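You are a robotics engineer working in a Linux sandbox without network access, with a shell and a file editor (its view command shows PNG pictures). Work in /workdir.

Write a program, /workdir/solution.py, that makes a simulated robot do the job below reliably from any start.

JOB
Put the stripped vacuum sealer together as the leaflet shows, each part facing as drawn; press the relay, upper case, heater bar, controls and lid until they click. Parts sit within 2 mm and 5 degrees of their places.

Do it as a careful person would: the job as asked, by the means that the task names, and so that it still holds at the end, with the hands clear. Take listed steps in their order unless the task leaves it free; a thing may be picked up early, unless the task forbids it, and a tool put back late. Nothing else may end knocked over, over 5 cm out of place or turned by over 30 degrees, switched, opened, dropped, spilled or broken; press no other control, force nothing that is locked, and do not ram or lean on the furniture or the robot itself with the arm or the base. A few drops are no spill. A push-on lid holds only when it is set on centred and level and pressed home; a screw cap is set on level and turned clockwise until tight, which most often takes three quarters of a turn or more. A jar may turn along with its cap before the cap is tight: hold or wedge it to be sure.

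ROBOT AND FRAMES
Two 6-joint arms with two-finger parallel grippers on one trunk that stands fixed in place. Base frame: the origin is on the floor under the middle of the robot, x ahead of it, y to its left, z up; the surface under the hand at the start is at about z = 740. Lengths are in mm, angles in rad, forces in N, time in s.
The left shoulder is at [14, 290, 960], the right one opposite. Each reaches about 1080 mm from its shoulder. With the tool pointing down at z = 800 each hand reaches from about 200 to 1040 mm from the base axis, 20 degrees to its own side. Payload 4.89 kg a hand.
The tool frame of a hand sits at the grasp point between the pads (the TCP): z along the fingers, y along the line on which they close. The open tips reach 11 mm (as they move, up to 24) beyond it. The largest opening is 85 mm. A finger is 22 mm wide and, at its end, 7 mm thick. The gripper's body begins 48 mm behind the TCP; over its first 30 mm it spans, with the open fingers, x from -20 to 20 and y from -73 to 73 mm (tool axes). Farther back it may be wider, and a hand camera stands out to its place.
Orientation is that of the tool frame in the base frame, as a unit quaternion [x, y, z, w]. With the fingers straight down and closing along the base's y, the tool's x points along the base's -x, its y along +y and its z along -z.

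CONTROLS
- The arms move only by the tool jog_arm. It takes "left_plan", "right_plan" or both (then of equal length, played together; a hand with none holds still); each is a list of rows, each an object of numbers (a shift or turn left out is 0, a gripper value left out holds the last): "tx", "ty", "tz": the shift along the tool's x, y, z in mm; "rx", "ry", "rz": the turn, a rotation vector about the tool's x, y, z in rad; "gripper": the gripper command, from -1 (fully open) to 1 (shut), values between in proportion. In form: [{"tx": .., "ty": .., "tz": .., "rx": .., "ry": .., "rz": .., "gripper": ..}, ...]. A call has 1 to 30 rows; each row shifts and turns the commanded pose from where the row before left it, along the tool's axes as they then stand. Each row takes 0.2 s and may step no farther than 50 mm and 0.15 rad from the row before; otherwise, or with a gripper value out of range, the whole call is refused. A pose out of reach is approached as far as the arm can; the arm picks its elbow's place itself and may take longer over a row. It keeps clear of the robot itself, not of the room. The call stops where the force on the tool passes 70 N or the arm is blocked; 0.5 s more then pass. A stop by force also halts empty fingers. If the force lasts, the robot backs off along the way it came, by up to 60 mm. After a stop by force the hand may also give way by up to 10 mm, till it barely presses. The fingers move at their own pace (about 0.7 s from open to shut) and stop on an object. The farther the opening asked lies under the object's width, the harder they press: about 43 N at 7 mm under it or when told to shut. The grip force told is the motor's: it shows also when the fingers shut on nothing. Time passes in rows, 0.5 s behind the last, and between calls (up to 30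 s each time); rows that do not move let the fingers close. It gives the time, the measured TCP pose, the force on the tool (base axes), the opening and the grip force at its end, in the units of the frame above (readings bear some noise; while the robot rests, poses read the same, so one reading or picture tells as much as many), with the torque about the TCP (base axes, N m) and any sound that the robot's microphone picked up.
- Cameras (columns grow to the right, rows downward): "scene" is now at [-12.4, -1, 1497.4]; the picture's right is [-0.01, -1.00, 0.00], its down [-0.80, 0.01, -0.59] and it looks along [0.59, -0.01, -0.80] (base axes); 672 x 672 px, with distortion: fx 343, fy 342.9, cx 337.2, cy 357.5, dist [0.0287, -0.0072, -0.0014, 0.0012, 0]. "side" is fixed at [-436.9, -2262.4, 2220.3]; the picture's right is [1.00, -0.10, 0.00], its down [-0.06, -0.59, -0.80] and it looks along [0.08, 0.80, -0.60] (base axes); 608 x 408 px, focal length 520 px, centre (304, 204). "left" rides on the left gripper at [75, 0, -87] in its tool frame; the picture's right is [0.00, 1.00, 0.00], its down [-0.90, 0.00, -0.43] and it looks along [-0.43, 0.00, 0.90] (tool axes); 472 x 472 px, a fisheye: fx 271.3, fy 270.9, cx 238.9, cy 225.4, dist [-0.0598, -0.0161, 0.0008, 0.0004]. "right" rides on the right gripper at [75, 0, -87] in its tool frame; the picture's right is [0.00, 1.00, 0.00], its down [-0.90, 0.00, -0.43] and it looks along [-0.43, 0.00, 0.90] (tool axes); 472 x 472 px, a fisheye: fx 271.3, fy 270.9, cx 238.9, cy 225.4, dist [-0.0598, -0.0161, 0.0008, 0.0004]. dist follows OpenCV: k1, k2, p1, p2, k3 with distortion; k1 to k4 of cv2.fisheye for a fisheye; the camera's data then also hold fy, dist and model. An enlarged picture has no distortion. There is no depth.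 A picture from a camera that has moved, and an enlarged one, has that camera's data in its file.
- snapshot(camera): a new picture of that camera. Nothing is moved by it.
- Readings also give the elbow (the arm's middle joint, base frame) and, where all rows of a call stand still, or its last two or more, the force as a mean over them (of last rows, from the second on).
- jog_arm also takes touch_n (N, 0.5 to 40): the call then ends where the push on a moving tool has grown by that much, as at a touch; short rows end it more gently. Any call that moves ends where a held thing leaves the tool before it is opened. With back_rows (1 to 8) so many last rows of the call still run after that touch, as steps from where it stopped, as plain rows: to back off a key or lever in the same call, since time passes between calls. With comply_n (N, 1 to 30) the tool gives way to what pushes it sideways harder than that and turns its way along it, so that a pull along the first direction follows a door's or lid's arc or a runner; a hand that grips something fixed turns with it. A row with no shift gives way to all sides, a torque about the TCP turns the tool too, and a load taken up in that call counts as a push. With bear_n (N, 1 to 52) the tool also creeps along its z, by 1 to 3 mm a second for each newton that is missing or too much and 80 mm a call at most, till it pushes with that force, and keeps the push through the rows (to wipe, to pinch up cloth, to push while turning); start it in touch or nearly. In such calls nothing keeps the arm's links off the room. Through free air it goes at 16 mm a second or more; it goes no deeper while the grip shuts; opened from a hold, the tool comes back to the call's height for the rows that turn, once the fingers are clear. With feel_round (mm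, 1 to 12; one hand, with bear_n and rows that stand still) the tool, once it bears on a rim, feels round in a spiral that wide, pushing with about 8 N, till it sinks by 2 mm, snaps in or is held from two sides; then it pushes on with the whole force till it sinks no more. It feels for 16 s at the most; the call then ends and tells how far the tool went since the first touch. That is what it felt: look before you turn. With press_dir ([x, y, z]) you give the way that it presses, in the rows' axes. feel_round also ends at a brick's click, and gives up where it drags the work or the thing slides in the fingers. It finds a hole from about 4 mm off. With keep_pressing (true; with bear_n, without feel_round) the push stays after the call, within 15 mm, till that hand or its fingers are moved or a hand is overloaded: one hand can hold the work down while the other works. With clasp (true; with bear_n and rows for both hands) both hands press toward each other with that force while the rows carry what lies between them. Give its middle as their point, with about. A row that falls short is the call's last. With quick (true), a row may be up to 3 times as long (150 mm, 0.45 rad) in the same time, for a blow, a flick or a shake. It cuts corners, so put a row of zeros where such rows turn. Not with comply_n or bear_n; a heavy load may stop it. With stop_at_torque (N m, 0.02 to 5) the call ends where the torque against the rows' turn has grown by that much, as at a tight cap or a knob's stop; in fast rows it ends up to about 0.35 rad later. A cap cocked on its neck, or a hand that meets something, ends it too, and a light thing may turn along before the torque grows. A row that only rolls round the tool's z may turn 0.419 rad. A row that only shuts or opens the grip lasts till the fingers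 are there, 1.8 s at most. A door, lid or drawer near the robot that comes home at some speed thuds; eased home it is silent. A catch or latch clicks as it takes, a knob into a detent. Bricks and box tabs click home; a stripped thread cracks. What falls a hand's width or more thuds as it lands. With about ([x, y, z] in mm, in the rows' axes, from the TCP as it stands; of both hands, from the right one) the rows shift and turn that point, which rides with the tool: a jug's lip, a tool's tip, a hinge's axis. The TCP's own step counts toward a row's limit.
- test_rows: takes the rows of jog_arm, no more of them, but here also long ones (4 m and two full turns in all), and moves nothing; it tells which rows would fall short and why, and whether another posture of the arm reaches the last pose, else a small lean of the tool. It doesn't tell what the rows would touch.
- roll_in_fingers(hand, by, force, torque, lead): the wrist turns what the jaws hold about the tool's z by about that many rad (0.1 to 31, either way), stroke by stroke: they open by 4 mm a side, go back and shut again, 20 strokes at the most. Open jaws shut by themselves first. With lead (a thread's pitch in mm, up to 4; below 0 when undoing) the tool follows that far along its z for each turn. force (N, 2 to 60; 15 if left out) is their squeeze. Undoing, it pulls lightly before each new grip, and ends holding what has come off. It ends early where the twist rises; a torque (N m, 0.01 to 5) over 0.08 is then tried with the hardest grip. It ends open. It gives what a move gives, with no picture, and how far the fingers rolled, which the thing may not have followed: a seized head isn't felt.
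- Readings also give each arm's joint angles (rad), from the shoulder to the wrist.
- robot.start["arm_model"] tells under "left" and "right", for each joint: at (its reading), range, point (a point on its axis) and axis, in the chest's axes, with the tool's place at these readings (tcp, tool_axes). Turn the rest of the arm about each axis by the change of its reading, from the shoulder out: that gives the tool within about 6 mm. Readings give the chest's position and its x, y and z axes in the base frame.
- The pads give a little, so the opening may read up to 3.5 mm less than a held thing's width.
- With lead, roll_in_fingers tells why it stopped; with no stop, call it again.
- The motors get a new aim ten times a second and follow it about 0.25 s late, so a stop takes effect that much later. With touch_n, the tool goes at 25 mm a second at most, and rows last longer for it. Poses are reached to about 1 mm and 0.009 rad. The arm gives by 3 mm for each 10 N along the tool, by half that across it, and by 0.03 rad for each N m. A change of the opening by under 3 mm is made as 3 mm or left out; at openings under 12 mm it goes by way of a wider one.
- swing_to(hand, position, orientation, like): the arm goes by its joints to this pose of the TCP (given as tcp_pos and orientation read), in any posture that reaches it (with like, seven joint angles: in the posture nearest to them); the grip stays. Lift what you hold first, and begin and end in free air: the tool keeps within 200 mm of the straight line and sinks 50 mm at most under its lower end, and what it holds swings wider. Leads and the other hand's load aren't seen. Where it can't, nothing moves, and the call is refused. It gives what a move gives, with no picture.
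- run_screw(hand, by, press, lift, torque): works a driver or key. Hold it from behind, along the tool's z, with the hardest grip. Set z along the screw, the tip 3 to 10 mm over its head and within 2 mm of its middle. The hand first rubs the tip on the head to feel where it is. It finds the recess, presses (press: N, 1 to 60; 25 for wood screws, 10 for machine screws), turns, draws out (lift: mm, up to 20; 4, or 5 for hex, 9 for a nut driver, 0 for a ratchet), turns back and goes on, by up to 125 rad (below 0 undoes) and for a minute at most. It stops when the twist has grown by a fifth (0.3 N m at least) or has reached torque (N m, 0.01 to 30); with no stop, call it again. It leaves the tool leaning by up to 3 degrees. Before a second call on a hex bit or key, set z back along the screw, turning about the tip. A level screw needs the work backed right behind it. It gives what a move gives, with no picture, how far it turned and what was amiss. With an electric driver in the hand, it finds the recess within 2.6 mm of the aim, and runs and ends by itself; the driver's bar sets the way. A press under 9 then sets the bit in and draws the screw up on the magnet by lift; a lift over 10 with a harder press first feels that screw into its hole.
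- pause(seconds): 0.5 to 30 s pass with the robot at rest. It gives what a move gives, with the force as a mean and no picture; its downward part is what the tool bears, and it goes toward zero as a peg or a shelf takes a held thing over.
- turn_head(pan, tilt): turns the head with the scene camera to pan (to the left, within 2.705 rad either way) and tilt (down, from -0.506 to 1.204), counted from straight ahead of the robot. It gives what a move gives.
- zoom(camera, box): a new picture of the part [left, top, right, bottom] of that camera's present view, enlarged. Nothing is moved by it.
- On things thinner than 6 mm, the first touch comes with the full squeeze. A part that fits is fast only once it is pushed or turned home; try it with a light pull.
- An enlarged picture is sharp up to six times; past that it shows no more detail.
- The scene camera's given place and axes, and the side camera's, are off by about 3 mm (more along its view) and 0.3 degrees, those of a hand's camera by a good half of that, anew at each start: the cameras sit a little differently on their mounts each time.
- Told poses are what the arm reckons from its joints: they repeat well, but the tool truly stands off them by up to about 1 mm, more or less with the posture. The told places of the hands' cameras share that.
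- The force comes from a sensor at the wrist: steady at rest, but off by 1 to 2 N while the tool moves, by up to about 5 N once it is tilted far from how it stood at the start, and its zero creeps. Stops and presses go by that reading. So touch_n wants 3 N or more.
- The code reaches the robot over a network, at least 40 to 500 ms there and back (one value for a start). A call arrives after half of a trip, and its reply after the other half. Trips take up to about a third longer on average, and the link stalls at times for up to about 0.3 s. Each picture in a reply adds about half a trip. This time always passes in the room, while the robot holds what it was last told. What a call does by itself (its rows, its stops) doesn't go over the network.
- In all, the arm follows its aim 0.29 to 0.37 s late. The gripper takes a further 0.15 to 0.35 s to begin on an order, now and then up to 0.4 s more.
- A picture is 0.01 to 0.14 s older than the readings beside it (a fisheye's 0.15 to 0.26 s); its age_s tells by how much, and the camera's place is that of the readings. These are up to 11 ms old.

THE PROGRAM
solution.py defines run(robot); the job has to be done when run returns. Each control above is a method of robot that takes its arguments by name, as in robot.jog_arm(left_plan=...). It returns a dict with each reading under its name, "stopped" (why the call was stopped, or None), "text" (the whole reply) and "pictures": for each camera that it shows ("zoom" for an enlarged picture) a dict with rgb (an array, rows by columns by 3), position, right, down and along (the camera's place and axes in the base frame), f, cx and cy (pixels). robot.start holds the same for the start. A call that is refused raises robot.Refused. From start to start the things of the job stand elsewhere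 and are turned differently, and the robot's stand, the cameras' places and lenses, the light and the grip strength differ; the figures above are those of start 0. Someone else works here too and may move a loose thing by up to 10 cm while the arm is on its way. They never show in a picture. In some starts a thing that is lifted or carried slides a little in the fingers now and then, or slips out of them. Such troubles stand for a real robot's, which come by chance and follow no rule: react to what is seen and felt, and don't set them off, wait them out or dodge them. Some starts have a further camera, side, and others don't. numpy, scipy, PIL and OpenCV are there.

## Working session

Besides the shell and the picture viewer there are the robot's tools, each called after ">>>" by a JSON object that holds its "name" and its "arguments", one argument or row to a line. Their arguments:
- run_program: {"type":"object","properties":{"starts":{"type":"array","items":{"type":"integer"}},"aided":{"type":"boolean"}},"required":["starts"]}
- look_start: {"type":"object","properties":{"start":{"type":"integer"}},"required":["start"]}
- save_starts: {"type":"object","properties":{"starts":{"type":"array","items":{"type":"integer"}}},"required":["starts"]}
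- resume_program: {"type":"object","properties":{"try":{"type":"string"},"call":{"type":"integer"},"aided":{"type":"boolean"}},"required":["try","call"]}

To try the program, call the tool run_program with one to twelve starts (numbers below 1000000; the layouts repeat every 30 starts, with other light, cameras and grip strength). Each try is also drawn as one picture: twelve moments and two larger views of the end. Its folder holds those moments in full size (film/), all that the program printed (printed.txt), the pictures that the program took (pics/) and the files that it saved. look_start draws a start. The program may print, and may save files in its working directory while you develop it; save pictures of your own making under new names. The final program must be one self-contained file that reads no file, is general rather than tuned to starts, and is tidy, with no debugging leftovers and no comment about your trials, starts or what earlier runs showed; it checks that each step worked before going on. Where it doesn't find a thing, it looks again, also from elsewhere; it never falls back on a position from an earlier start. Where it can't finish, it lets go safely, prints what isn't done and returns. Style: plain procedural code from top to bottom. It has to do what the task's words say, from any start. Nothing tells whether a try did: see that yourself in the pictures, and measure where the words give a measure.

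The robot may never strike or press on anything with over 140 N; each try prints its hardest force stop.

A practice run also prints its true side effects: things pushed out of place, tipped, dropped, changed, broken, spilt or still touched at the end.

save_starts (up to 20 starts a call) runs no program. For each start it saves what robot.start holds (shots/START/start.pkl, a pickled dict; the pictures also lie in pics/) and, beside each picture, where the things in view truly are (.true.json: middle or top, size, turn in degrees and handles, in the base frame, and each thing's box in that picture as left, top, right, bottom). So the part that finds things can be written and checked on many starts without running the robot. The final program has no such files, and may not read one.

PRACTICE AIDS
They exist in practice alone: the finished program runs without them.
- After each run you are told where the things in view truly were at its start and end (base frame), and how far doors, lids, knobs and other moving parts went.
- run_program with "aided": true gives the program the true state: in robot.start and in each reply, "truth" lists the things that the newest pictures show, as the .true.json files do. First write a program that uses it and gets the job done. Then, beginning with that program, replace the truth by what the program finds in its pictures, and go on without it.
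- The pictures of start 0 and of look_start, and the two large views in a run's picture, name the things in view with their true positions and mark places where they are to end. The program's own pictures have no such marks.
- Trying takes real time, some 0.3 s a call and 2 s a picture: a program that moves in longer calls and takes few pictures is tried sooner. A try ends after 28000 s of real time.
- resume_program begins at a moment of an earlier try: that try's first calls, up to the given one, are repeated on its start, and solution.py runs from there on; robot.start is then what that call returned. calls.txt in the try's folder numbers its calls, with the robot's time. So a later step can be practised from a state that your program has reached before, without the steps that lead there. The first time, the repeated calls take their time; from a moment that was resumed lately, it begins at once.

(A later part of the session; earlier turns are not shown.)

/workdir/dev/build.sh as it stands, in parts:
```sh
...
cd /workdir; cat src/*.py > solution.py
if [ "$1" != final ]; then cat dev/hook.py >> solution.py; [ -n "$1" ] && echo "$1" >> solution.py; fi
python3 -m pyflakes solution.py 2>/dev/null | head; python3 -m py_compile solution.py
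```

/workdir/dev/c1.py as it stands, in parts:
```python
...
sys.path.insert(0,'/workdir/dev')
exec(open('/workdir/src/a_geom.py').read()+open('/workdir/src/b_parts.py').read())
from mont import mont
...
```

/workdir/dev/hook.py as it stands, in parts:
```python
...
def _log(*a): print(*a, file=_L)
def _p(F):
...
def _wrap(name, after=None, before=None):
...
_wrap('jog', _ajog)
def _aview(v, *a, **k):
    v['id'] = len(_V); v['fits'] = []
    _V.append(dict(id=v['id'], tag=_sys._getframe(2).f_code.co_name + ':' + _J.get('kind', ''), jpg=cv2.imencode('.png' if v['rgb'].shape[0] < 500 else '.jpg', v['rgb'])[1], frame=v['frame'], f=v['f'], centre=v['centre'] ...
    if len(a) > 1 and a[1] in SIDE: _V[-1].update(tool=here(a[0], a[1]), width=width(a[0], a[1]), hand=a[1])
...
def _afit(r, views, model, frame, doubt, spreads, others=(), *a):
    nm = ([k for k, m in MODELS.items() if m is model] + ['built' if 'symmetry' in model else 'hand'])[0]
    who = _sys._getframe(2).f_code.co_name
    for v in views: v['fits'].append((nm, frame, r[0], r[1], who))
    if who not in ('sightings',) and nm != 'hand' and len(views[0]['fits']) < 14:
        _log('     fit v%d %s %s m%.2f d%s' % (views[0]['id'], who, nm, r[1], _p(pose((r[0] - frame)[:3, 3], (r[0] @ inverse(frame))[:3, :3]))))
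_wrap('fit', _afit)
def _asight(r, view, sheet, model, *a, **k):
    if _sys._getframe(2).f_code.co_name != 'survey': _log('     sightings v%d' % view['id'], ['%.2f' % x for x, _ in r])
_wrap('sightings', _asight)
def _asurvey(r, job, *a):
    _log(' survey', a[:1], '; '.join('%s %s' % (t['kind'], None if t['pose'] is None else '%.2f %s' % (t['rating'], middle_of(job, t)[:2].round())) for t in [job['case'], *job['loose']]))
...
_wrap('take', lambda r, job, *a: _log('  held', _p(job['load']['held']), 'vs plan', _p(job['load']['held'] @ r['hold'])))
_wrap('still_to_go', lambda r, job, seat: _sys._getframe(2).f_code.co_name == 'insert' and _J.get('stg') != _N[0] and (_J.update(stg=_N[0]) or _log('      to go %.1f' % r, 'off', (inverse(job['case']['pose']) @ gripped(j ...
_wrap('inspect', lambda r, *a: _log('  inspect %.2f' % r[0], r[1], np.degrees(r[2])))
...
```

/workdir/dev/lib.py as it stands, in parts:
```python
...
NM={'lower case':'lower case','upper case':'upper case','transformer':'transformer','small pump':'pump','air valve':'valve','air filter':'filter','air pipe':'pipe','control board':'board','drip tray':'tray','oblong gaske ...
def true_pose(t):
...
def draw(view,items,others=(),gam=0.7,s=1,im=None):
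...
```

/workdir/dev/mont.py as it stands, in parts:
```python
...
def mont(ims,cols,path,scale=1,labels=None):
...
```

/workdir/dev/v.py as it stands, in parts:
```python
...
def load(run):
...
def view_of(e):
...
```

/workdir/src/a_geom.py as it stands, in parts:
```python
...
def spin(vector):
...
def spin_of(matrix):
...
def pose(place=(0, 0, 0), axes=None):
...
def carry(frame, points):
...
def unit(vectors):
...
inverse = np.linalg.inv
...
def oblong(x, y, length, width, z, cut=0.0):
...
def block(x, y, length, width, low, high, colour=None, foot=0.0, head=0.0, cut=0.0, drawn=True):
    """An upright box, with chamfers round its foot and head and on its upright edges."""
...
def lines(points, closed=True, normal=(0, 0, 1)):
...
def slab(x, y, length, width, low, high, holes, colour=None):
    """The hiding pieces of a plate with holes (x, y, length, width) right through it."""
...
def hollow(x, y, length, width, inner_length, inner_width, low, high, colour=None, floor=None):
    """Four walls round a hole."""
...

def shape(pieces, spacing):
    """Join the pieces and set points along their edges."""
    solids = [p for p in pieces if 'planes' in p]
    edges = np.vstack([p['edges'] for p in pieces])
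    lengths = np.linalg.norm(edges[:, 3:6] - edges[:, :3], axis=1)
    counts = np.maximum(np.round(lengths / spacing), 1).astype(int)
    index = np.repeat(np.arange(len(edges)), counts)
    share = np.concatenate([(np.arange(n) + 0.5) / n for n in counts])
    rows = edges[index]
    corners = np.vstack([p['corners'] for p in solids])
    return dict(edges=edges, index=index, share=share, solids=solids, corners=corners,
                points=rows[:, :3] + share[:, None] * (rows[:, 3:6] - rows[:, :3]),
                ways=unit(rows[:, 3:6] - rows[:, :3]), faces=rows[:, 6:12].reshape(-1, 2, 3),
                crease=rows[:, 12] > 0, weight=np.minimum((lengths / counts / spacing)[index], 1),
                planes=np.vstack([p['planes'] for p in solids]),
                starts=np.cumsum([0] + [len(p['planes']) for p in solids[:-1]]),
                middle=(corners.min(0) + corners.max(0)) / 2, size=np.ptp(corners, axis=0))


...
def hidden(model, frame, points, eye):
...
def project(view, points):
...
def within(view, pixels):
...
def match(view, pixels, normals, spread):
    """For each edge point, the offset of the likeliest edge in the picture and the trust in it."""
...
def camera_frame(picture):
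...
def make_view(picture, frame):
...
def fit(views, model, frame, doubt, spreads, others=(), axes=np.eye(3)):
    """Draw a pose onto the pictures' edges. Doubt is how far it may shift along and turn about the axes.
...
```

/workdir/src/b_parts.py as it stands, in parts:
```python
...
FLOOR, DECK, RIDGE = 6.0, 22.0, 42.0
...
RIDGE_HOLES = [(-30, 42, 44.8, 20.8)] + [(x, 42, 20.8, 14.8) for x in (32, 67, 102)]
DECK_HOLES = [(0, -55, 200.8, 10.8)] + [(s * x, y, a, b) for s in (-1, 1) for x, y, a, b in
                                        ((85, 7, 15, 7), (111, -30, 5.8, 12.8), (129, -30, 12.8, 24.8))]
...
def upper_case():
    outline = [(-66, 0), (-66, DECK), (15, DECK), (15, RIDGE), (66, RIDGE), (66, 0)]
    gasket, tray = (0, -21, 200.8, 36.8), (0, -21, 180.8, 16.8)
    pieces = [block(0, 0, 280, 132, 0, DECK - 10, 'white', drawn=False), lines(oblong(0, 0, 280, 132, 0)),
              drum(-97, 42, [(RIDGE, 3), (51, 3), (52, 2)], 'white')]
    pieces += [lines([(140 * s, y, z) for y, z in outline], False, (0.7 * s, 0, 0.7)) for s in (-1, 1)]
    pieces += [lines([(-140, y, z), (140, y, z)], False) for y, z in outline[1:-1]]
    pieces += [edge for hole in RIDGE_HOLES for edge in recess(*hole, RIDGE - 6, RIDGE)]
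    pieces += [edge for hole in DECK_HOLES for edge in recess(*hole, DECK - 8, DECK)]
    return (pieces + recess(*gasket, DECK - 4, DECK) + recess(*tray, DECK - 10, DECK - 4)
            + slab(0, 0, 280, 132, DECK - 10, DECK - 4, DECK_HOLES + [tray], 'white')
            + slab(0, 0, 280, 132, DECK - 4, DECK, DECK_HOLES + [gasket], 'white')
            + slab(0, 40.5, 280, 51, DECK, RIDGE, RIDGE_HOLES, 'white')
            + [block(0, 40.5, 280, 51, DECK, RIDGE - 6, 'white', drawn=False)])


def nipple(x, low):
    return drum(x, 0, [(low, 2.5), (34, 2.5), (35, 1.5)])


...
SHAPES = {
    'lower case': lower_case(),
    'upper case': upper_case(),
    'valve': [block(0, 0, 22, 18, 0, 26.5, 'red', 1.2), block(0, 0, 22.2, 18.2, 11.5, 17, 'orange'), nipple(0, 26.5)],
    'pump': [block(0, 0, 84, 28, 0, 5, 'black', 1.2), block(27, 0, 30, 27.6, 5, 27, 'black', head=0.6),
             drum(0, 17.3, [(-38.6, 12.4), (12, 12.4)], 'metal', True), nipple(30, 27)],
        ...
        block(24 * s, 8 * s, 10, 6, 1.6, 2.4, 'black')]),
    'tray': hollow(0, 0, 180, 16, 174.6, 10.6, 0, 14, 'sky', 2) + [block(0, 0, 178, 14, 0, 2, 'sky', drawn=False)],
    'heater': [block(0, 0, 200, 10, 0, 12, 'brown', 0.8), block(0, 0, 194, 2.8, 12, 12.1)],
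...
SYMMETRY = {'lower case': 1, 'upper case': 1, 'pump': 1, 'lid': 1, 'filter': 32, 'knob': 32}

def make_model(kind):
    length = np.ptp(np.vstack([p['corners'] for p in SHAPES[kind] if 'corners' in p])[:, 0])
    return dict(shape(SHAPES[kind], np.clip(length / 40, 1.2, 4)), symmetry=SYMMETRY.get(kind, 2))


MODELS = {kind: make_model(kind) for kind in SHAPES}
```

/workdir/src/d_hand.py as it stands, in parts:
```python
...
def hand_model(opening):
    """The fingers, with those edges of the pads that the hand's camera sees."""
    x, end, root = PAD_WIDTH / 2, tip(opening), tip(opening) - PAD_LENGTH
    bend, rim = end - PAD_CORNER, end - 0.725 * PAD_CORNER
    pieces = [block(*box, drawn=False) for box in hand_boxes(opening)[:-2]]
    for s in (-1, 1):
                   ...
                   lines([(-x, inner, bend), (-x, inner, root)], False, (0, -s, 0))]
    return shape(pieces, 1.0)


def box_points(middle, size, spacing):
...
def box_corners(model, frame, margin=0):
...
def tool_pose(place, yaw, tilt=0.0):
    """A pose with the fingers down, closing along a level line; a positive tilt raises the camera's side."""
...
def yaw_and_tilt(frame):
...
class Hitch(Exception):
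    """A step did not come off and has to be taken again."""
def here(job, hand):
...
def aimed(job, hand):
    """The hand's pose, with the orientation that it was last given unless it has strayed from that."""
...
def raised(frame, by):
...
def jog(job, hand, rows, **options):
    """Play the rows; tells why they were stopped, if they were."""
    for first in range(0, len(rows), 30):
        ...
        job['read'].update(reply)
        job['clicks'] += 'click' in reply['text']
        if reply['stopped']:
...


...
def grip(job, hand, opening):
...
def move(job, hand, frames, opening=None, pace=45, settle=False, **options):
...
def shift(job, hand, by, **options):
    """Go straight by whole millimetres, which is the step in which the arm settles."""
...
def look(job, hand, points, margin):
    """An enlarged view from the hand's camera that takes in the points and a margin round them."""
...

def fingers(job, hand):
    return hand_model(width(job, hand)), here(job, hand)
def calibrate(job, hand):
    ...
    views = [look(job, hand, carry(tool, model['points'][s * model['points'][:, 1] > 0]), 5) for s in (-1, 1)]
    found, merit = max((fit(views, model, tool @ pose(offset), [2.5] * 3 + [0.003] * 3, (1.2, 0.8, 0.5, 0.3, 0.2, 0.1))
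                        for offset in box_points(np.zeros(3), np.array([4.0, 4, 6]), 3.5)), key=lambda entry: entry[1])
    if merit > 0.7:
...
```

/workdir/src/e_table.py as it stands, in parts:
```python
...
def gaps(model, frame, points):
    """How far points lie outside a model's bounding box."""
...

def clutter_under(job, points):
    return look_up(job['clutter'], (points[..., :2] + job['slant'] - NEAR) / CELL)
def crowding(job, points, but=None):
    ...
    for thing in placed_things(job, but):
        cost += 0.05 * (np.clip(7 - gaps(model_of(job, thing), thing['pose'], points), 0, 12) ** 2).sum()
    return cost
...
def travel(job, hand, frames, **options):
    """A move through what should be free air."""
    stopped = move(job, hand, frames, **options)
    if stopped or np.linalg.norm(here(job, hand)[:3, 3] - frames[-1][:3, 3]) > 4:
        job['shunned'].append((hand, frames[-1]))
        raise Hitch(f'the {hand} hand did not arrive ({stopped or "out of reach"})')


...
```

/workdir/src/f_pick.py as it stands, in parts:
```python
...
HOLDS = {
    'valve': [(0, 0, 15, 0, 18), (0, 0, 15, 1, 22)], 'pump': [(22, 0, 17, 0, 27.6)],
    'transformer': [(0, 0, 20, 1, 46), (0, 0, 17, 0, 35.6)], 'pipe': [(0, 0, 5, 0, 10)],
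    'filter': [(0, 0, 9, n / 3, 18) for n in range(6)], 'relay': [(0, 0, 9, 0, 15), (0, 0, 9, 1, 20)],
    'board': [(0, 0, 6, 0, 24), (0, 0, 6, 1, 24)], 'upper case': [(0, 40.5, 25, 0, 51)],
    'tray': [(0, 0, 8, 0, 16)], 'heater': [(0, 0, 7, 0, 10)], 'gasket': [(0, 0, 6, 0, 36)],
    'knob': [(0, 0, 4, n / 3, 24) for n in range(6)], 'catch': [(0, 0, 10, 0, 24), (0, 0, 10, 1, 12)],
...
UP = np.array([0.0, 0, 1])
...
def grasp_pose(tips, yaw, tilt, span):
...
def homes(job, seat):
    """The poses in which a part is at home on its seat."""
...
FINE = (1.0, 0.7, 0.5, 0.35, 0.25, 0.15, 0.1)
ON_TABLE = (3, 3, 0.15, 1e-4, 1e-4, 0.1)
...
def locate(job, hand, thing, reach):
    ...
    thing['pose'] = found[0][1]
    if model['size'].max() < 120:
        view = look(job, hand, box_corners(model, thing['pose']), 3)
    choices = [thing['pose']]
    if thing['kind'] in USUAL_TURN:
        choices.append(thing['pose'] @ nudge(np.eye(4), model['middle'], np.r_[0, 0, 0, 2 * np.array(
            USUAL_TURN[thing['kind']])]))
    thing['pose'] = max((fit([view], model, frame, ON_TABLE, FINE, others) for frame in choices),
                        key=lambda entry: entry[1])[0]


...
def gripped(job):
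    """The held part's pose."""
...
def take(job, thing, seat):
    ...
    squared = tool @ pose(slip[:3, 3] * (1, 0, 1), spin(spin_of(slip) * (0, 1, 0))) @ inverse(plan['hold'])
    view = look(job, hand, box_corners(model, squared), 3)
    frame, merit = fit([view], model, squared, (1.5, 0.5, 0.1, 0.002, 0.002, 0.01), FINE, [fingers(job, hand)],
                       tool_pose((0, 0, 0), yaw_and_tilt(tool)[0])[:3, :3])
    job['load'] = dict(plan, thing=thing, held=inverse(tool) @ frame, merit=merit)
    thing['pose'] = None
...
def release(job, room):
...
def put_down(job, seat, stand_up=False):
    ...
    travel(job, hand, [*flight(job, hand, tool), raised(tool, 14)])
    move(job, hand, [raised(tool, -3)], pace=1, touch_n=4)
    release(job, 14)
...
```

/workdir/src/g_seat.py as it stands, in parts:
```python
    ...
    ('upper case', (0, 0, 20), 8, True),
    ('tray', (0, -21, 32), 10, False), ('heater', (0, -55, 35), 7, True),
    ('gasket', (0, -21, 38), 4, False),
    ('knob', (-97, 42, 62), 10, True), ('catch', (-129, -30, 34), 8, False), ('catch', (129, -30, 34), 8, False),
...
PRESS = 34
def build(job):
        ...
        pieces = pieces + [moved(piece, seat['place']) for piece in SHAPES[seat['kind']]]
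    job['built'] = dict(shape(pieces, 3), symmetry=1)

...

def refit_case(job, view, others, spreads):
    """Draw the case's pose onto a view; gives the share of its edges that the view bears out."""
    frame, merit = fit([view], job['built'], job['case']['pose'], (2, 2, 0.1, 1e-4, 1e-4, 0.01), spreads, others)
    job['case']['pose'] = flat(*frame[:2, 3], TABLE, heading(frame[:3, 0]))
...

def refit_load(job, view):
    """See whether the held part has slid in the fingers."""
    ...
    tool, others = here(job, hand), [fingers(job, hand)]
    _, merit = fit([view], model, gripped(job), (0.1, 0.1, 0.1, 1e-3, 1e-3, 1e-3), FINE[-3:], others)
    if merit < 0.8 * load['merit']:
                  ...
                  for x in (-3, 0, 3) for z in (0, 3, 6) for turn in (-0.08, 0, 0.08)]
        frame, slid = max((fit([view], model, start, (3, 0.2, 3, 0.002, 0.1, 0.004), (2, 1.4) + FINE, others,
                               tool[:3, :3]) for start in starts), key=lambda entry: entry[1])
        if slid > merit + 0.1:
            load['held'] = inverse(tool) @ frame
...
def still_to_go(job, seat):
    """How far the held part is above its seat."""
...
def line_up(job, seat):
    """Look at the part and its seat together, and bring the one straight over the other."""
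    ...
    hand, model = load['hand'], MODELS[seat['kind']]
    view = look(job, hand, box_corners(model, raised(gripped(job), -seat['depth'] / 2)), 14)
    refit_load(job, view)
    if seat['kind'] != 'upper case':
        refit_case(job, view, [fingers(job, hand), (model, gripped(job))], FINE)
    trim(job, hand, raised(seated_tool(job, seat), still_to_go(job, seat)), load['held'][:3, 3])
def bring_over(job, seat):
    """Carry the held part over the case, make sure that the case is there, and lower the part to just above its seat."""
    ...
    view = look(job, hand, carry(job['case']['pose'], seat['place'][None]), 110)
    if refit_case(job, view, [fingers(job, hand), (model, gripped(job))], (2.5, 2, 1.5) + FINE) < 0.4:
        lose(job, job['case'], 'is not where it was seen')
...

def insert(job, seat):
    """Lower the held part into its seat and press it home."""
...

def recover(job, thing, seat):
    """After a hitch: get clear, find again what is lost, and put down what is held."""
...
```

View /workdir/pics/m.png

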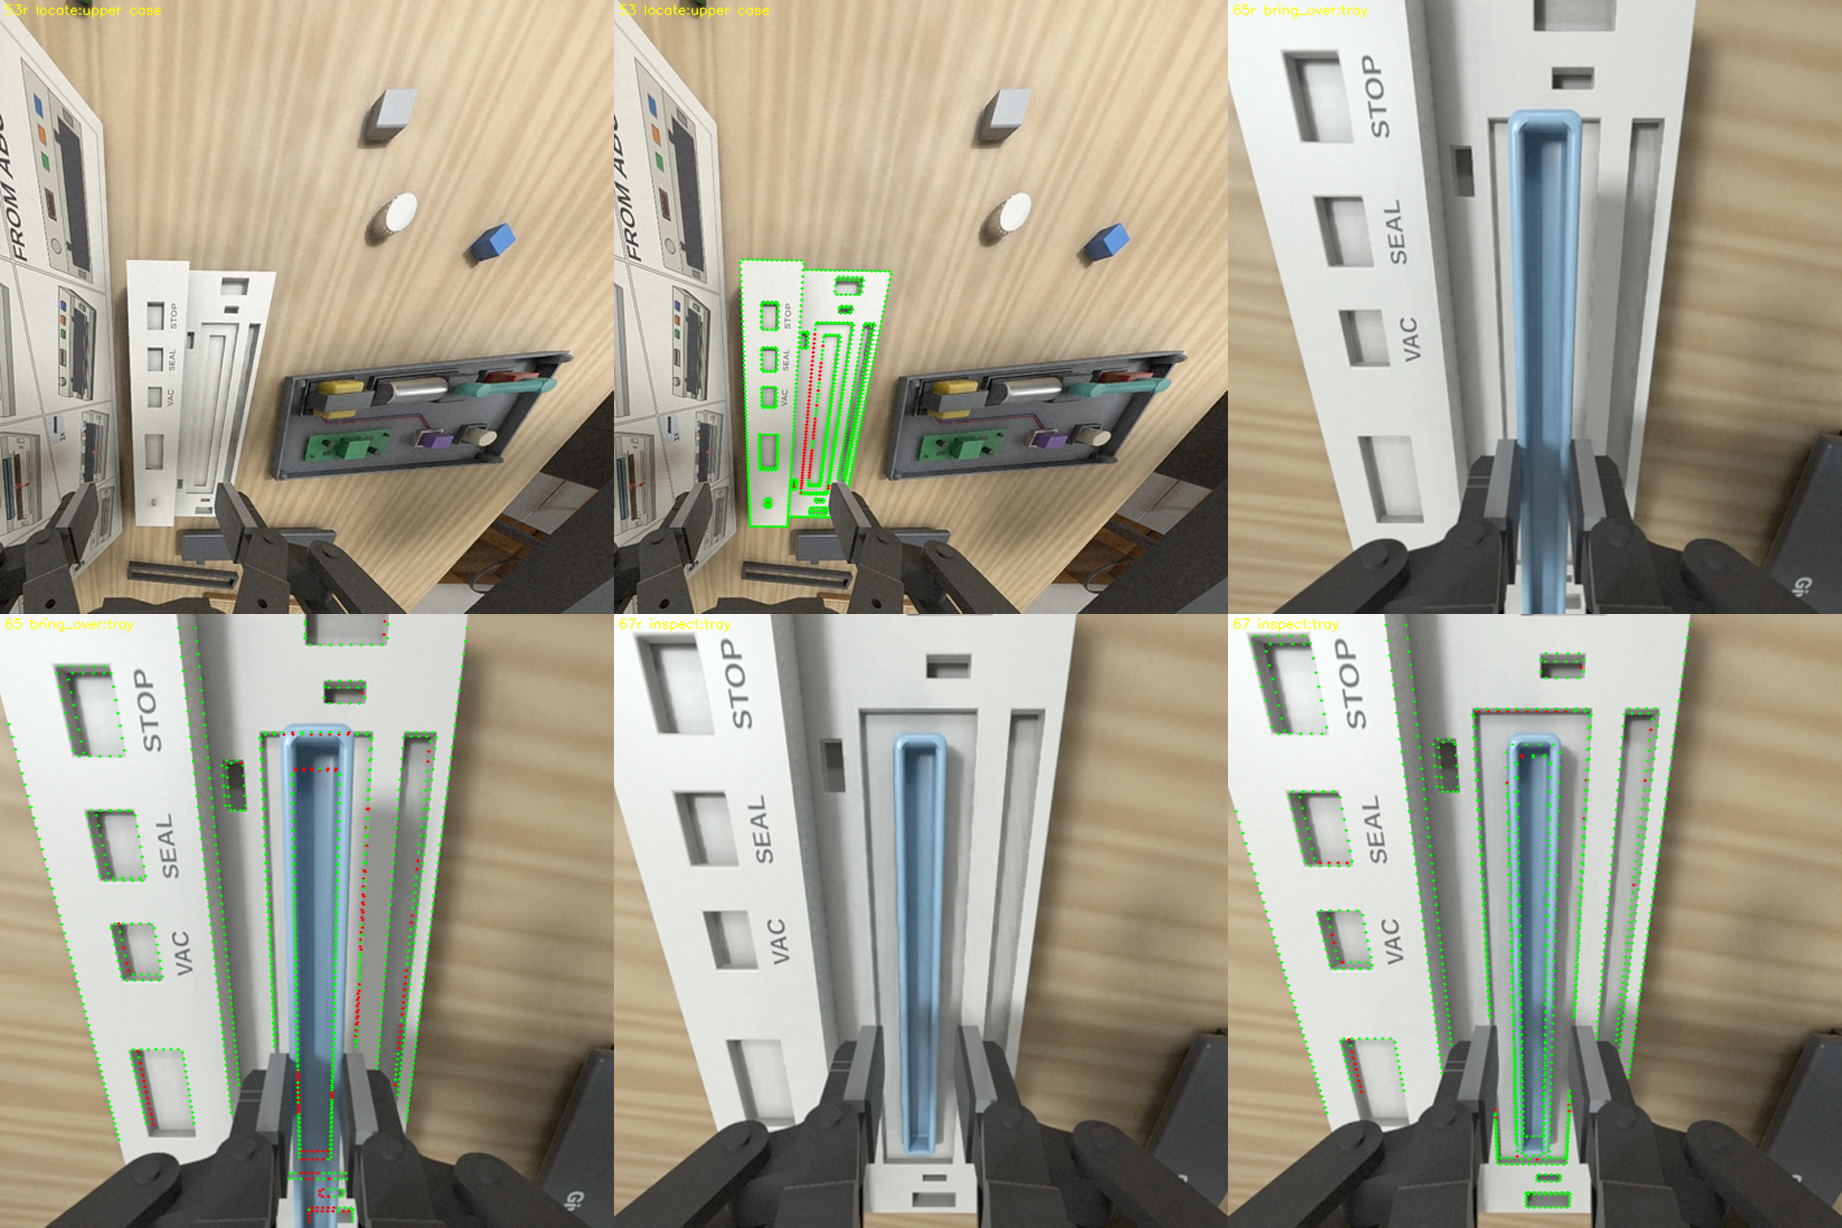

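```bash
cd /workdir; cat > dev/d1.py <<'E'
from v import *
V=load('010')['views']
holes={'gasket':[(0,-21,200.8,36.8)],'tray':[(0,-21,180.8,16.8)],'heater':DECK_HOLES[:1],'tab':[h for h in DECK_HOLES if abs(h[0])==85],'peg':[h for h in DECK_HOLES if abs(h[0])==111],'catch':[h for h in DECK_HOLES if abs(h[0])==129],'keys':RIDGE_HOLES[1:],'disp':RIDGE_HOLES[:1]}
data=[]
for i in (54,56,57,58,65,66,67,70,71,72):
    e=V[i];v=view_of(e)
    f=[x for x in e['fits'] if x[0]==('built' if i>60 else 'upper case')]
    F=max(f,key=lambda x:x[3])[2]@pose((0,0,20*(i>60)))
    oth=[(hand_model(e['width']),e['tool'])]
    F,m=fit([v],MODELS['upper case'],F,(1,1,1,.005,.005,.005),FINE,oth)
    data.append((i,v,F,oth))
for k,hs in holes.items():
    top=RIDGE if k in('keys','disp') else DECK
    out=[]
    for d in np.arange(1.5,13,.5):
        sc=[]
        for i,v,F,oth in data:
            if k=='tray' and i>60 or k in('gasket',) and i in(65,66) or k=='heater' and i>69: continue
            eye=carry(inverse(F),v['frame'][:3,3])
            for x,y,a,b in hs:
                P=np.array(oblong(x,y,a,b,top-d))
                for p,q in zip(P,np.roll(P,-1,0)):
                    n=np.cross(UP,unit(q-p))
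                    pts=p+np.linspace(.15,.85,int(np.linalg.norm(q-p)/3)+2)[:,None]*(q-p)
                    ray=eye-pts;hit=pts+ray*(d/ray[:,2:])
                    ok=(abs(hit[:,0]-x)<a/2)&(abs(hit[:,1]-y)<b/2)&(ray@n/ray[:,2]>.15)
                    W=carry(F,pts[ok])
                    if not len(W): continue
                    W=W[~hidden(*oth[0],W,v['frame'][:3,3])];px=project(v,W);W=W[within(v,px)];px=project(v,W)
                    if not len(W): continue
                    nn=unit(project(v,W+F[:3,:3]@unit(q-p))-px)[:,::-1]*(1,-1)
                    sc+=list(match(v,px,nn,.5)[1])
        out.append('%.1f:%02d'%(d,100*np.mean(sc) if sc else 0))
    print(k,' '.join(out))
E
python3 dev/d1.py
```

```text
gasket 1.5:26 2.0:12 2.5:06 3.0:06 3.5:14 4.0:28 4.5:37 5.0:37 5.5:33 6.0:24 6.5:17 7.0:12 7.5:12 8.0:17 8.5:29 9.0:39 9.5:40 10.0:34 10.5:24 11.0:15 11.5:11 12.0:08 12.5:06
tray 1.5:31 2.0:53 2.5:75 3.0:93 3.5:93 4.0:79 4.5:50 5.0:23 5.5:11 6.0:05 6.5:04 7.0:08 7.5:19 8.0:44 8.5:71 9.0:84 9.5:87 10.0:81 10.5:66 11.0:45 11.5:29 12.0:19 12.5:11
heater 1.5:26 2.0:12 2.5:05 3.0:02 3.5:01 4.0:01 4.5:01 5.0:01 5.5:03 6.0:07 6.5:14 7.0:27 7.5:48 8.0:56 8.5:54 9.0:37 9.5:26 10.0:18 10.5:13 11.0:11 11.5:12 12.0:16 12.5:27
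tab 1.5:62 2.0:45 2.5:31 3.0:23 3.5:18 4.0:13 4.5:11 5.0:17 5.5:19 6.0:12 6.5:08 7.0:08 7.5:12 8.0:22 8.5:35 9.0:34 9.5:29 10.0:23 10.5:15 11.0:10 11.5:04 12.0:02 12.5:01
peg 1.5:33 2.0:16 2.5:07 3.0:03 3.5:03 4.0:08 4.5:12 5.0:04 5.5:04 6.0:07 6.5:11 7.0:16 7.5:28 8.0:49 8.5:64 9.0:64 9.5:50 10.0:33 10.5:18 11.0:09 11.5:05 12.0:01 12.5:02
catch 1.5:21 2.0:09 2.5:03 3.0:01 3.5:01 4.0:02 4.5:02 5.0:04 5.5:06 6.0:10 6.5:12 7.0:17 7.5:23 8.0:36 8.5:43 9.0:35 9.5:24 10.0:20 10.5:13 11.0:16 11.5:22 12.0:29 12.5:31
keys 1.5:18 2.0:11 2.5:07 3.0:05 3.5:06 4.0:06 4.5:13 5.0:28 5.5:39 6.0:22 6.5:08 7.0:05 7.5:03 8.0:05 8.5:13 9.0:19 9.5:21 10.0:21 10.5:28 11.0:30 11.5:24 12.0:19 12.5:13
disp 1.5:05 2.0:01 2.5:00 3.0:00 3.5:02 4.0:00 4.5:02 5.0:04 5.5:09 6.0:20 6.5:22 7.0:18 7.5:13 8.0:20 8.5:37 9.0:35 9.5:28 10.0:22 10.5:19 11.0:18 11.5:09 12.0:03 12.5:01
```

```bash
cd /workdir; cat > dev/d2.py <<'E'
from v import *
L=pickle.load(open('runs/005_start0/log.pkl','rb'))
T={NM[t['name']]:true_pose(t) for t in json.load(open('shots/0/pics/000_scene.true.json'))['things']}
ims=[];lab=[]
for i,p in enumerate(L):
    if p['tag'] in('tray',):
        v=make_view(p,camera_frame(p));m=MODELS[p['tag']]
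        ims+=[draw(v,[],s=1)];lab+=[i]
mont(ims,4,'pics/m.png',1,lab)
E
python3 dev/d2.py
```

```text
(no output)
```

View /workdir/pics/m.png

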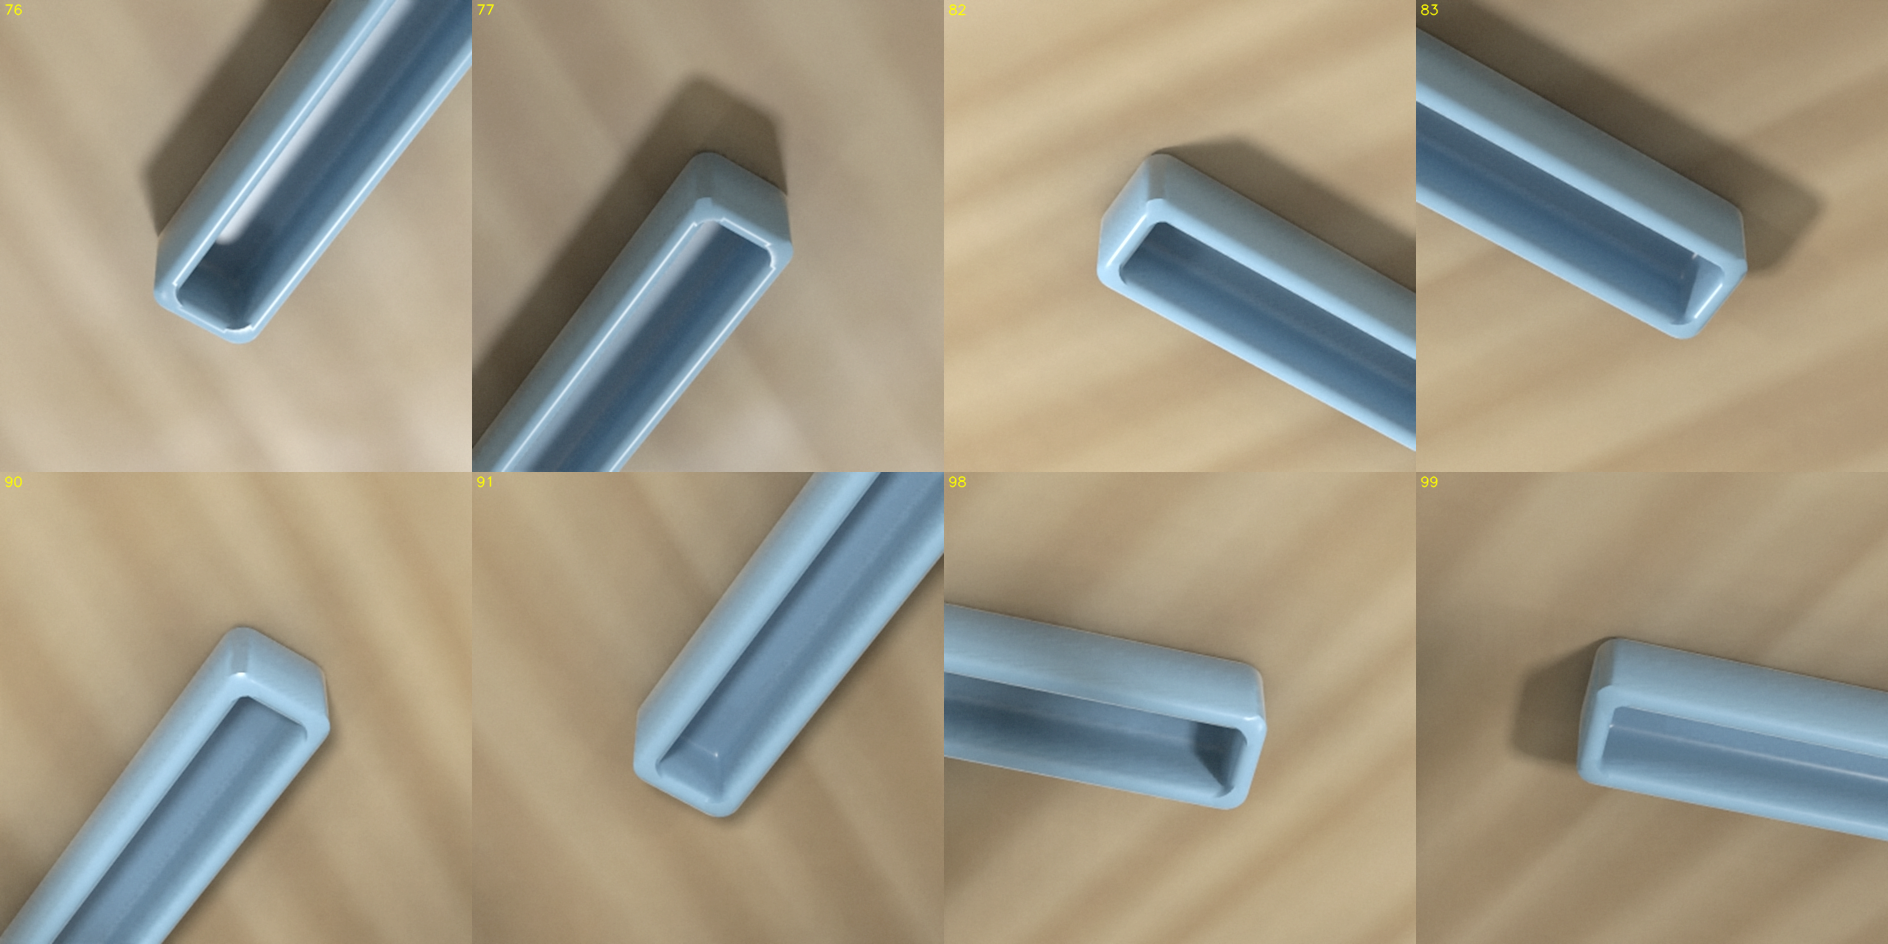

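```bash
cd /workdir; python3 - <<'E'
p='src/a_geom.py';s=open(p).read()
s=s.replace('''def shape(pieces, spacing):
    """Join the pieces and set points along their edges."""''','''def shape(pieces):
    """Join the pieces and set points along their edges; those on long edges count for less."""''')
s=s.replace("counts = np.maximum(np.round(lengths / spacing), 1).astype(int)","counts = np.maximum(np.round(lengths / np.clip(lengths / 8, 1.3, 5)), 1).astype(int)")
s=s.replace("weight=np.minimum((lengths / counts / spacing)[index], 1),","weight=np.minimum(lengths / 1.3, np.sqrt(12 / lengths)).clip(0, 1)[index],")
s+='''

def best_fit(views, model, frames, *settings):
    return max((fit(views, model, frame, *settings) for frame in frames), key=lambda entry: entry[1])
'''
open(p,'w').write(s)

p='src/b_parts.py';s=open(p).read()
a=s.index('def make_model')
s=s[:a].rstrip()+"\nMODELS = {kind: dict(shape(pieces), symmetry=SYMMETRY.get(kind, 2)) for kind, pieces in SHAPES.items()}\n"
s=s.replace("DECK - 10","DECK - 9").replace("DECK - 4","DECK - 3")
s=s.replace("""    'tray': hollow(0, 0, 180, 16, 174.6, 10.6, 0, 14, 'sky', 2) + [block(0, 0, 178, 14, 0, 2, 'sky', drawn=False)],""",
"""    'tray': [rounded(block(0, 0, 180, 16, 0, 14, None, 0.8, 0.7)), lines(oblong(0, 0, 174.8, 10.8, 13.6)),
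             *slab(0, 0, 178.6, 14.6, 0.8, 13.5, [(0, 0, 174.8, 10.8)], 'sky'),
             block(0, 0, 178, 14, 0, 2, 'sky', drawn=False)],""")
s=s.replace('''def nipple(''','''def rounded(piece):
    """Only the outline of a piece with soft edges."""
    return dict(edges=piece['edges'] * np.r_[np.ones(12), 0])


def nipple(''')
open(p,'w').write(s)

p='src/a_geom.py';s=open(p).read()
s=s.replace("corners = np.vstack([p['corners'] for p in solids])","corners = np.vstack([edges[:, :3], edges[:, 3:6]] + [p['corners'] for p in solids])")
open(p,'w').write(s)

p='src/d_hand.py';s=open(p).read()
s=s.replace("return shape(pieces, 1.0)","return shape(pieces)")
s=s.replace("job['clicks'] += 'click' in reply['text']","job['clicks'] += any(line.startswith('heard') and ('snap' in line or 'click' in line)\n                             for line in reply['text'].splitlines())")
s=s.replace('''def fingers(job''','''def is_long(model):
    return model['size'][0] > 150


def study(job, hand, model, frame, margin):
    """Enlarged views of a part: of all of it and, if it is long, of the end under the camera."""
    corners = box_corners(model, frame)
    nearest = np.argsort(np.linalg.norm(corners - (here(job, hand) @ job['mount'][hand])[:3, 3], axis=1))[:4]
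    return [look(job, hand, corners, margin)] + ([look(job, hand, corners[nearest], 18)] if is_long(model) else [])


def lengthwise(model, frame):
    """The poses from which to fit a part whose place along its length is in doubt."""
    return [frame @ pose((x, 0, 0)) for x in ((0, -2, 2, -4, 4, -6, 6) if is_long(model) else (0,))]


def fingers(job''')
s=s.replace('''    found, merit = max((fit(views, model, tool @ pose(offset), [2.5] * 3 + [0.003] * 3, (1.2, 0.8, 0.5, 0.3, 0.2, 0.1))
                        for offset in box_points(np.zeros(3), np.array([4.0, 4, 6]), 3.5)), key=lambda entry: entry[1])''',
'''    starts = [tool @ pose(offset) for offset in box_points(np.zeros(3), np.array([4.0, 4, 6]), 3.5)]
    found, merit = best_fit(views, model, starts, [2.5] * 3 + [0.003] * 3, (1.2, 0.8, 0.5, 0.3, 0.2, 0.1))''')
open(p,'w').write(s)

p='src/e_table.py';s=open(p).read()
s=s.replace('''def clutter_under''','''def true_gaps(model, frame, points):
    """The same, but for near points how far they lie outside the model itself."""
    result = gaps(model, frame, points)
    near = carry(inverse(frame), points[result < 7])
    beyond = near @ model['planes'][:, :3].T - model['planes'][:, 3]
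    result[result < 7] = np.maximum.reduceat(beyond, model['starts'], 1).min(1)
    return result


def clutter_under''')
s=s.replace("np.clip(7 - gaps(model_of","np.clip(7 - true_gaps(model_of")
s=s.replace('''    stopped = move(job, hand, frames, **options)
    if stopped or np.linalg.norm(here(job, hand)[:3, 3] - frames[-1][:3, 3]) > 4:
        job['shunned'].append((hand, frames[-1]))
        raise Hitch(f'the {hand} hand did not arrive ({stopped or "out of reach"})')
''','''    for path in (frames, frames[-1:]):
        stopped = move(job, hand, path, **options)
        if stopped:
            break
        if np.linalg.norm(here(job, hand)[:3, 3] - frames[-1][:3, 3]) < 3:
            return
    job['shunned'].append((hand, frames[-1]))
    raise Hitch(f'the {hand} hand ' + ('was stopped on its way' if stopped else 'did not reach its aim'))
''')
open(p,'w').write(s)

p='src/f_pick.py';s=open(p).read()
s=s.replace('''    if model['size'].max() < 120:
        view = look(job, hand, box_corners(model, thing['pose']), 3)
    choices = [thing['pose']]
''','''    views = study(job, hand, model, thing['pose'], 3)
    choices = lengthwise(model, thing['pose'])
''')
s=s.replace('''    thing['pose'] = max((fit([view], model, frame, ON_TABLE, FINE, others) for frame in choices),
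                        key=lambda entry: entry[1])[0]
''','''    thing['pose'], _ = best_fit(views, model, choices, ON_TABLE, FINE, others)
''')
s=s.replace('''    view = look(job, hand, box_corners(model, squared), 3)
    frame, merit = fit([view], model, squared, (1.5, 0.5, 0.1, 0.002, 0.002, 0.01), FINE, [fingers(job, hand)],
                       tool_pose((0, 0, 0), yaw_and_tilt(tool)[0])[:3, :3])
''','''    frame, merit = best_fit(study(job, hand, model, squared, 3), model, lengthwise(model, squared),
                            (1.5, 0.5, 0.1, 0.002, 0.002, 0.01), FINE, [fingers(job, hand)],
                            spin((0, 0, yaw_and_tilt(tool)[0])))
''')
s=s.replace("move(job, hand, [raised(tool, -3)], pace=1, touch_n=4)","move(job, hand, [raised(tool, -8)], pace=1, touch_n=4)")
s=s.replace("'tray': [(0, 0, 8, 0, 16)], 'heater': [(0, 0, 7, 0, 10)]","'tray': [(0, 0, 8, 0, 16)], 'heater': [(0, 0, 8.5, 0, 10)]")
open(p,'w').write(s)

p='src/g_seat.py';s=open(p).read()
s=s.replace("('tray', (0, -21, 32), 10, False), ('heater', (0, -55, 35), 7, True),\n    ('gasket', (0, -21, 38), 4, False),","('tray', (0, -21, 33), 9, False), ('heater', (0, -55, 34), 8, True),\n    ('gasket', (0, -21, 39), 3, False),")
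s=s.replace("dict(shape(pieces, 3), symmetry=1)","dict(shape(pieces), symmetry=1)")
s=s.replace("def refit_case(job, view, others, spreads):","def refit_case(job, views, others, spreads):").replace("fit([view], job['built']","fit(views, job['built']")
s=s.replace("def refit_load(job, view):","def refit_load(job, views):").replace("_, merit = fit([view], model, gripped","_, merit = fit(views, model, gripped")
s=s.replace('''        frame, slid = max((fit([view], model, start, (3, 0.2, 3, 0.002, 0.1, 0.004), (2, 1.4) + FINE, others,
                               tool[:3, :3]) for start in starts), key=lambda entry: entry[1])
''','''        frame, slid = best_fit(views, model, starts, (3, 0.2, 3, 0.002, 0.1, 0.004), (2, 1.4) + FINE, others,
                               tool[:3, :3])
''')
s=s.replace('''    view = look(job, hand, box_corners(model, raised(gripped(job), -seat['depth'] / 2)), 14)
    refit_load(job, view)''','''    views = study(job, hand, model, raised(gripped(job), -seat['depth'] / 2), 14)
    refit_load(job, views)''').replace("        refit_case(job, view, [fingers(job, hand), (model, gripped(job))], FINE)","        refit_case(job, views, [fingers(job, hand), (model, gripped(job))], FINE)")
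s=s.replace("if refit_case(job, view, [fingers","if refit_case(job, [view], [fingers")
a=s.index('def insert');b=s.index('def recover')
s=s[:a]+'''def sink(job, seat, force):
    shift(job, job['load']['hand'], -UP * (still_to_go(job, seat) + 6 + force / 2), pace=1, touch_n=force)
    return still_to_go(job, seat)


def insert(job, seat):
    """Lower the held part into its seat, press it home and let go; tells whether it clicked."""
    hand, clicks = job['load']['hand'], job['clicks']
    bring_over(job, seat)
    for attempt in range(4):
        line_up(job, seat)
        left = sink(job, seat, 10)
        if left > max(seat['depth'] - 2, 1.5) and attempt:
            jog(job, hand, [{}] * 3, bear_n=12, feel_round=3)
            left = still_to_go(job, seat)
        if left < seat['depth'] - 1 and job['clicks'] == clicks and (seat['clicks'] or left > 0.8):
            left = sink(job, seat, PRESS)
        if left < 1.5 or job['clicks'] > clicks:
            release(job, 3.5 if seat['kind'] == 'lid' else 8)
            shift(job, hand, 35 * UP, settle=True)
            return job['clicks'] > clicks
        travel(job, hand, [raised(aimed(job, hand), seat['depth'] + 5 - left)], pace=4, settle=True)
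    raise Hitch(f'the {seat["kind"]} did not go into its seat')


def inspect(job, hand, thing, seat):
    """Look at a part that has been let go on its seat; gives how far its farthest corner is from home."""
    model = MODELS[seat['kind']]
    views = study(job, hand, model, thing['pose'], 14)
    refit_case(job, views, [fingers(job, hand), (model, thing['pose'])], FINE)
    home = min(homes(job, seat), key=lambda frame: np.linalg.norm(spin_of(frame @ inverse(thing['pose']))))
    others = [fingers(job, hand), (job['built'], job['case']['pose'])]
    thing['pose'], merit = best_fit(views, model, [raised(home, z) for z in (0, 3, 6)], (0.3, 0.3, 3, 0.03, 0.03, 0.01),
                                    FINE, others)
    return merit, (inverse(home) @ thing['pose'])[:3, 3], spin_of(inverse(home) @ thing['pose'])


def press(job, hand, seat):
    """Push a part home with the shut fingertips; tells whether it clicked."""
    clicks = job['clicks']
    x, y = HOLDS[seat['kind']][0][:2]
    top = RIDGE if seat['kind'] == 'upper case' else MODELS[seat['kind']]['size'][2]
    tool = grasp_pose(carry(job['case']['pose'], seat['place'] + (x, y, top)), yaw_and_tilt(aimed(job, hand))[0], 0, 0)
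    travel(job, hand, [raised(tool, 25)], opening=0, settle=True)
    travel(job, hand, [raised(tool, 10)])
    move(job, hand, [raised(tool, -20)], pace=1, touch_n=40)
    travel(job, hand, [raised(tool, 25)])
    grip(job, hand, 70)
    return job['clicks'] > clicks


'''+s[b:]
open(p,'w').write(s)
p='dev/hook.py';s=open(p).read()
s=s.replace("who = _sys._getframe(2).f_code.co_name\n","f = _sys._getframe(2)\n    multi = f.f_code.co_name == '<genexpr>'\n    while f.f_code.co_name in ('<genexpr>', 'best_fit', 'g'): f = f.f_back\n    who = f.f_code.co_name\n")
s=s.replace("if who not in ('sightings',) and nm != 'hand' and len(views[0]['fits']) < 14:","if who not in ('sightings',) and nm != 'hand' and not multi:")
s=s.replace("_wrap('fit', _afit)","""_wrap('fit', _afit)
def _abest(r, views, model, frames, *a):
    nm, f0, f1, m, who = views[0]['fits'][-1]
    _log('     best v%d %s %s m%.2f d%s' % (views[0]['id'], who, nm, r[1], _p(pose(carry(r[0], model['middle']) - carry(frames[0], model['middle']), (r[0] @ inverse(frames[0]))[:3, :3]))), ' '.join('%02d' % (100 * x[3]) for x in views[0]['fits'][-len(frames):][:9]))
_wrap('best_fit', _abest)""")
s=s.replace("tag=_sys._getframe(2).f_code.co_name + ':'","tag=_who() + ':'").replace("def _aview(","def _who():\n    f = _sys._getframe(3)\n    return f.f_back.f_code.co_name if f.f_code.co_name == 'study' else f.f_code.co_name\ndef _aview(")
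s=s.replace("f_code.co_name == 'insert'","f_code.co_name in ('insert', 'sink')")
open(p,'w').write(s)
E
python3 - <<'E'
import sys;sys.path.insert(0,'/workdir/dev')
from v import *
print({k:(len(m['points']),tuple(m['size'].round(1))) for k,m in MODELS.items() if k in('tray','lid','upper case','lower case','board')})
V=load('010')['views']
for i in (59,63,64,68,69):
    e=V[i];v=view_of(e);f=e['fits'][-1];m=MODELS[f[0]]
    for F in lengthwise(m,f[2]):
        G,q=fit([v],m,F,ON_TABLE,FINE,[(hand_model(e['width']),e['tool'])]);print('%.2f'%q,G[:2,3].round(1),end='; ')
    print()
E
dev/build.sh
```

```text
{'lower case': (3538, (np.float64(280.0), np.float64(132.0), np.float64(28.0))), 'upper case': (1988, (np.float64(280.0), np.float64(132.0), np.float64(52.0))), 'board': (996, (np.float64(100.0), np.float64(36.0), np.float64(16.0))), 'tray': (478, (np.float64(180.0), np.float64(16.0), np.float64(14.0))), 'lid': (1280, (np.float64(232.0), np.float64(68.0), np.float64(23.0)))}
0.72 [646.6 441.6]; 0.89 [644.1 440.3]; 0.63 [649.2 442.9]; 0.89 [644.1 440.3]; 0.63 [649.5 443. ]; 0.73 [641.6 439. ]; 0.62 [651.2 443.9]; 
0.75 [739.4 420.9]; 0.91 [737.  419.7]; 0.61 [742.3 422.4]; 0.91 [737.  419.7]; 0.61 [742.3 422.4]; 0.71 [734.5 418.5]; 0.51 [744.6 423.6]; 
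0.68 [738.6 420.6]; 0.70 [737.7 420.1]; 0.61 [740.4 421.5]; 0.81 [736.4 419.5]; 0.63 [742.3 422.5]; 0.71 [734.2 418.4]; 0.61 [745.  423.9]; 
0.90 [632.3 316.3]; 0.82 [635.3 316. ]; 0.87 [629.  316.6]; 0.82 [635.3 316. ]; 0.87 [629.  316.6]; 0.77 [639.5 315.6]; 0.80 [626.7 316.8]; 
0.93 [632.2 316.3]; 0.83 [635.  316.1]; 0.83 [630.1 316.5]; 0.83 [635.  316.1]; 0.79 [627.7 316.8]; 0.73 [637.7 315.8]; 0.77 [626.4 316.9]; 
```

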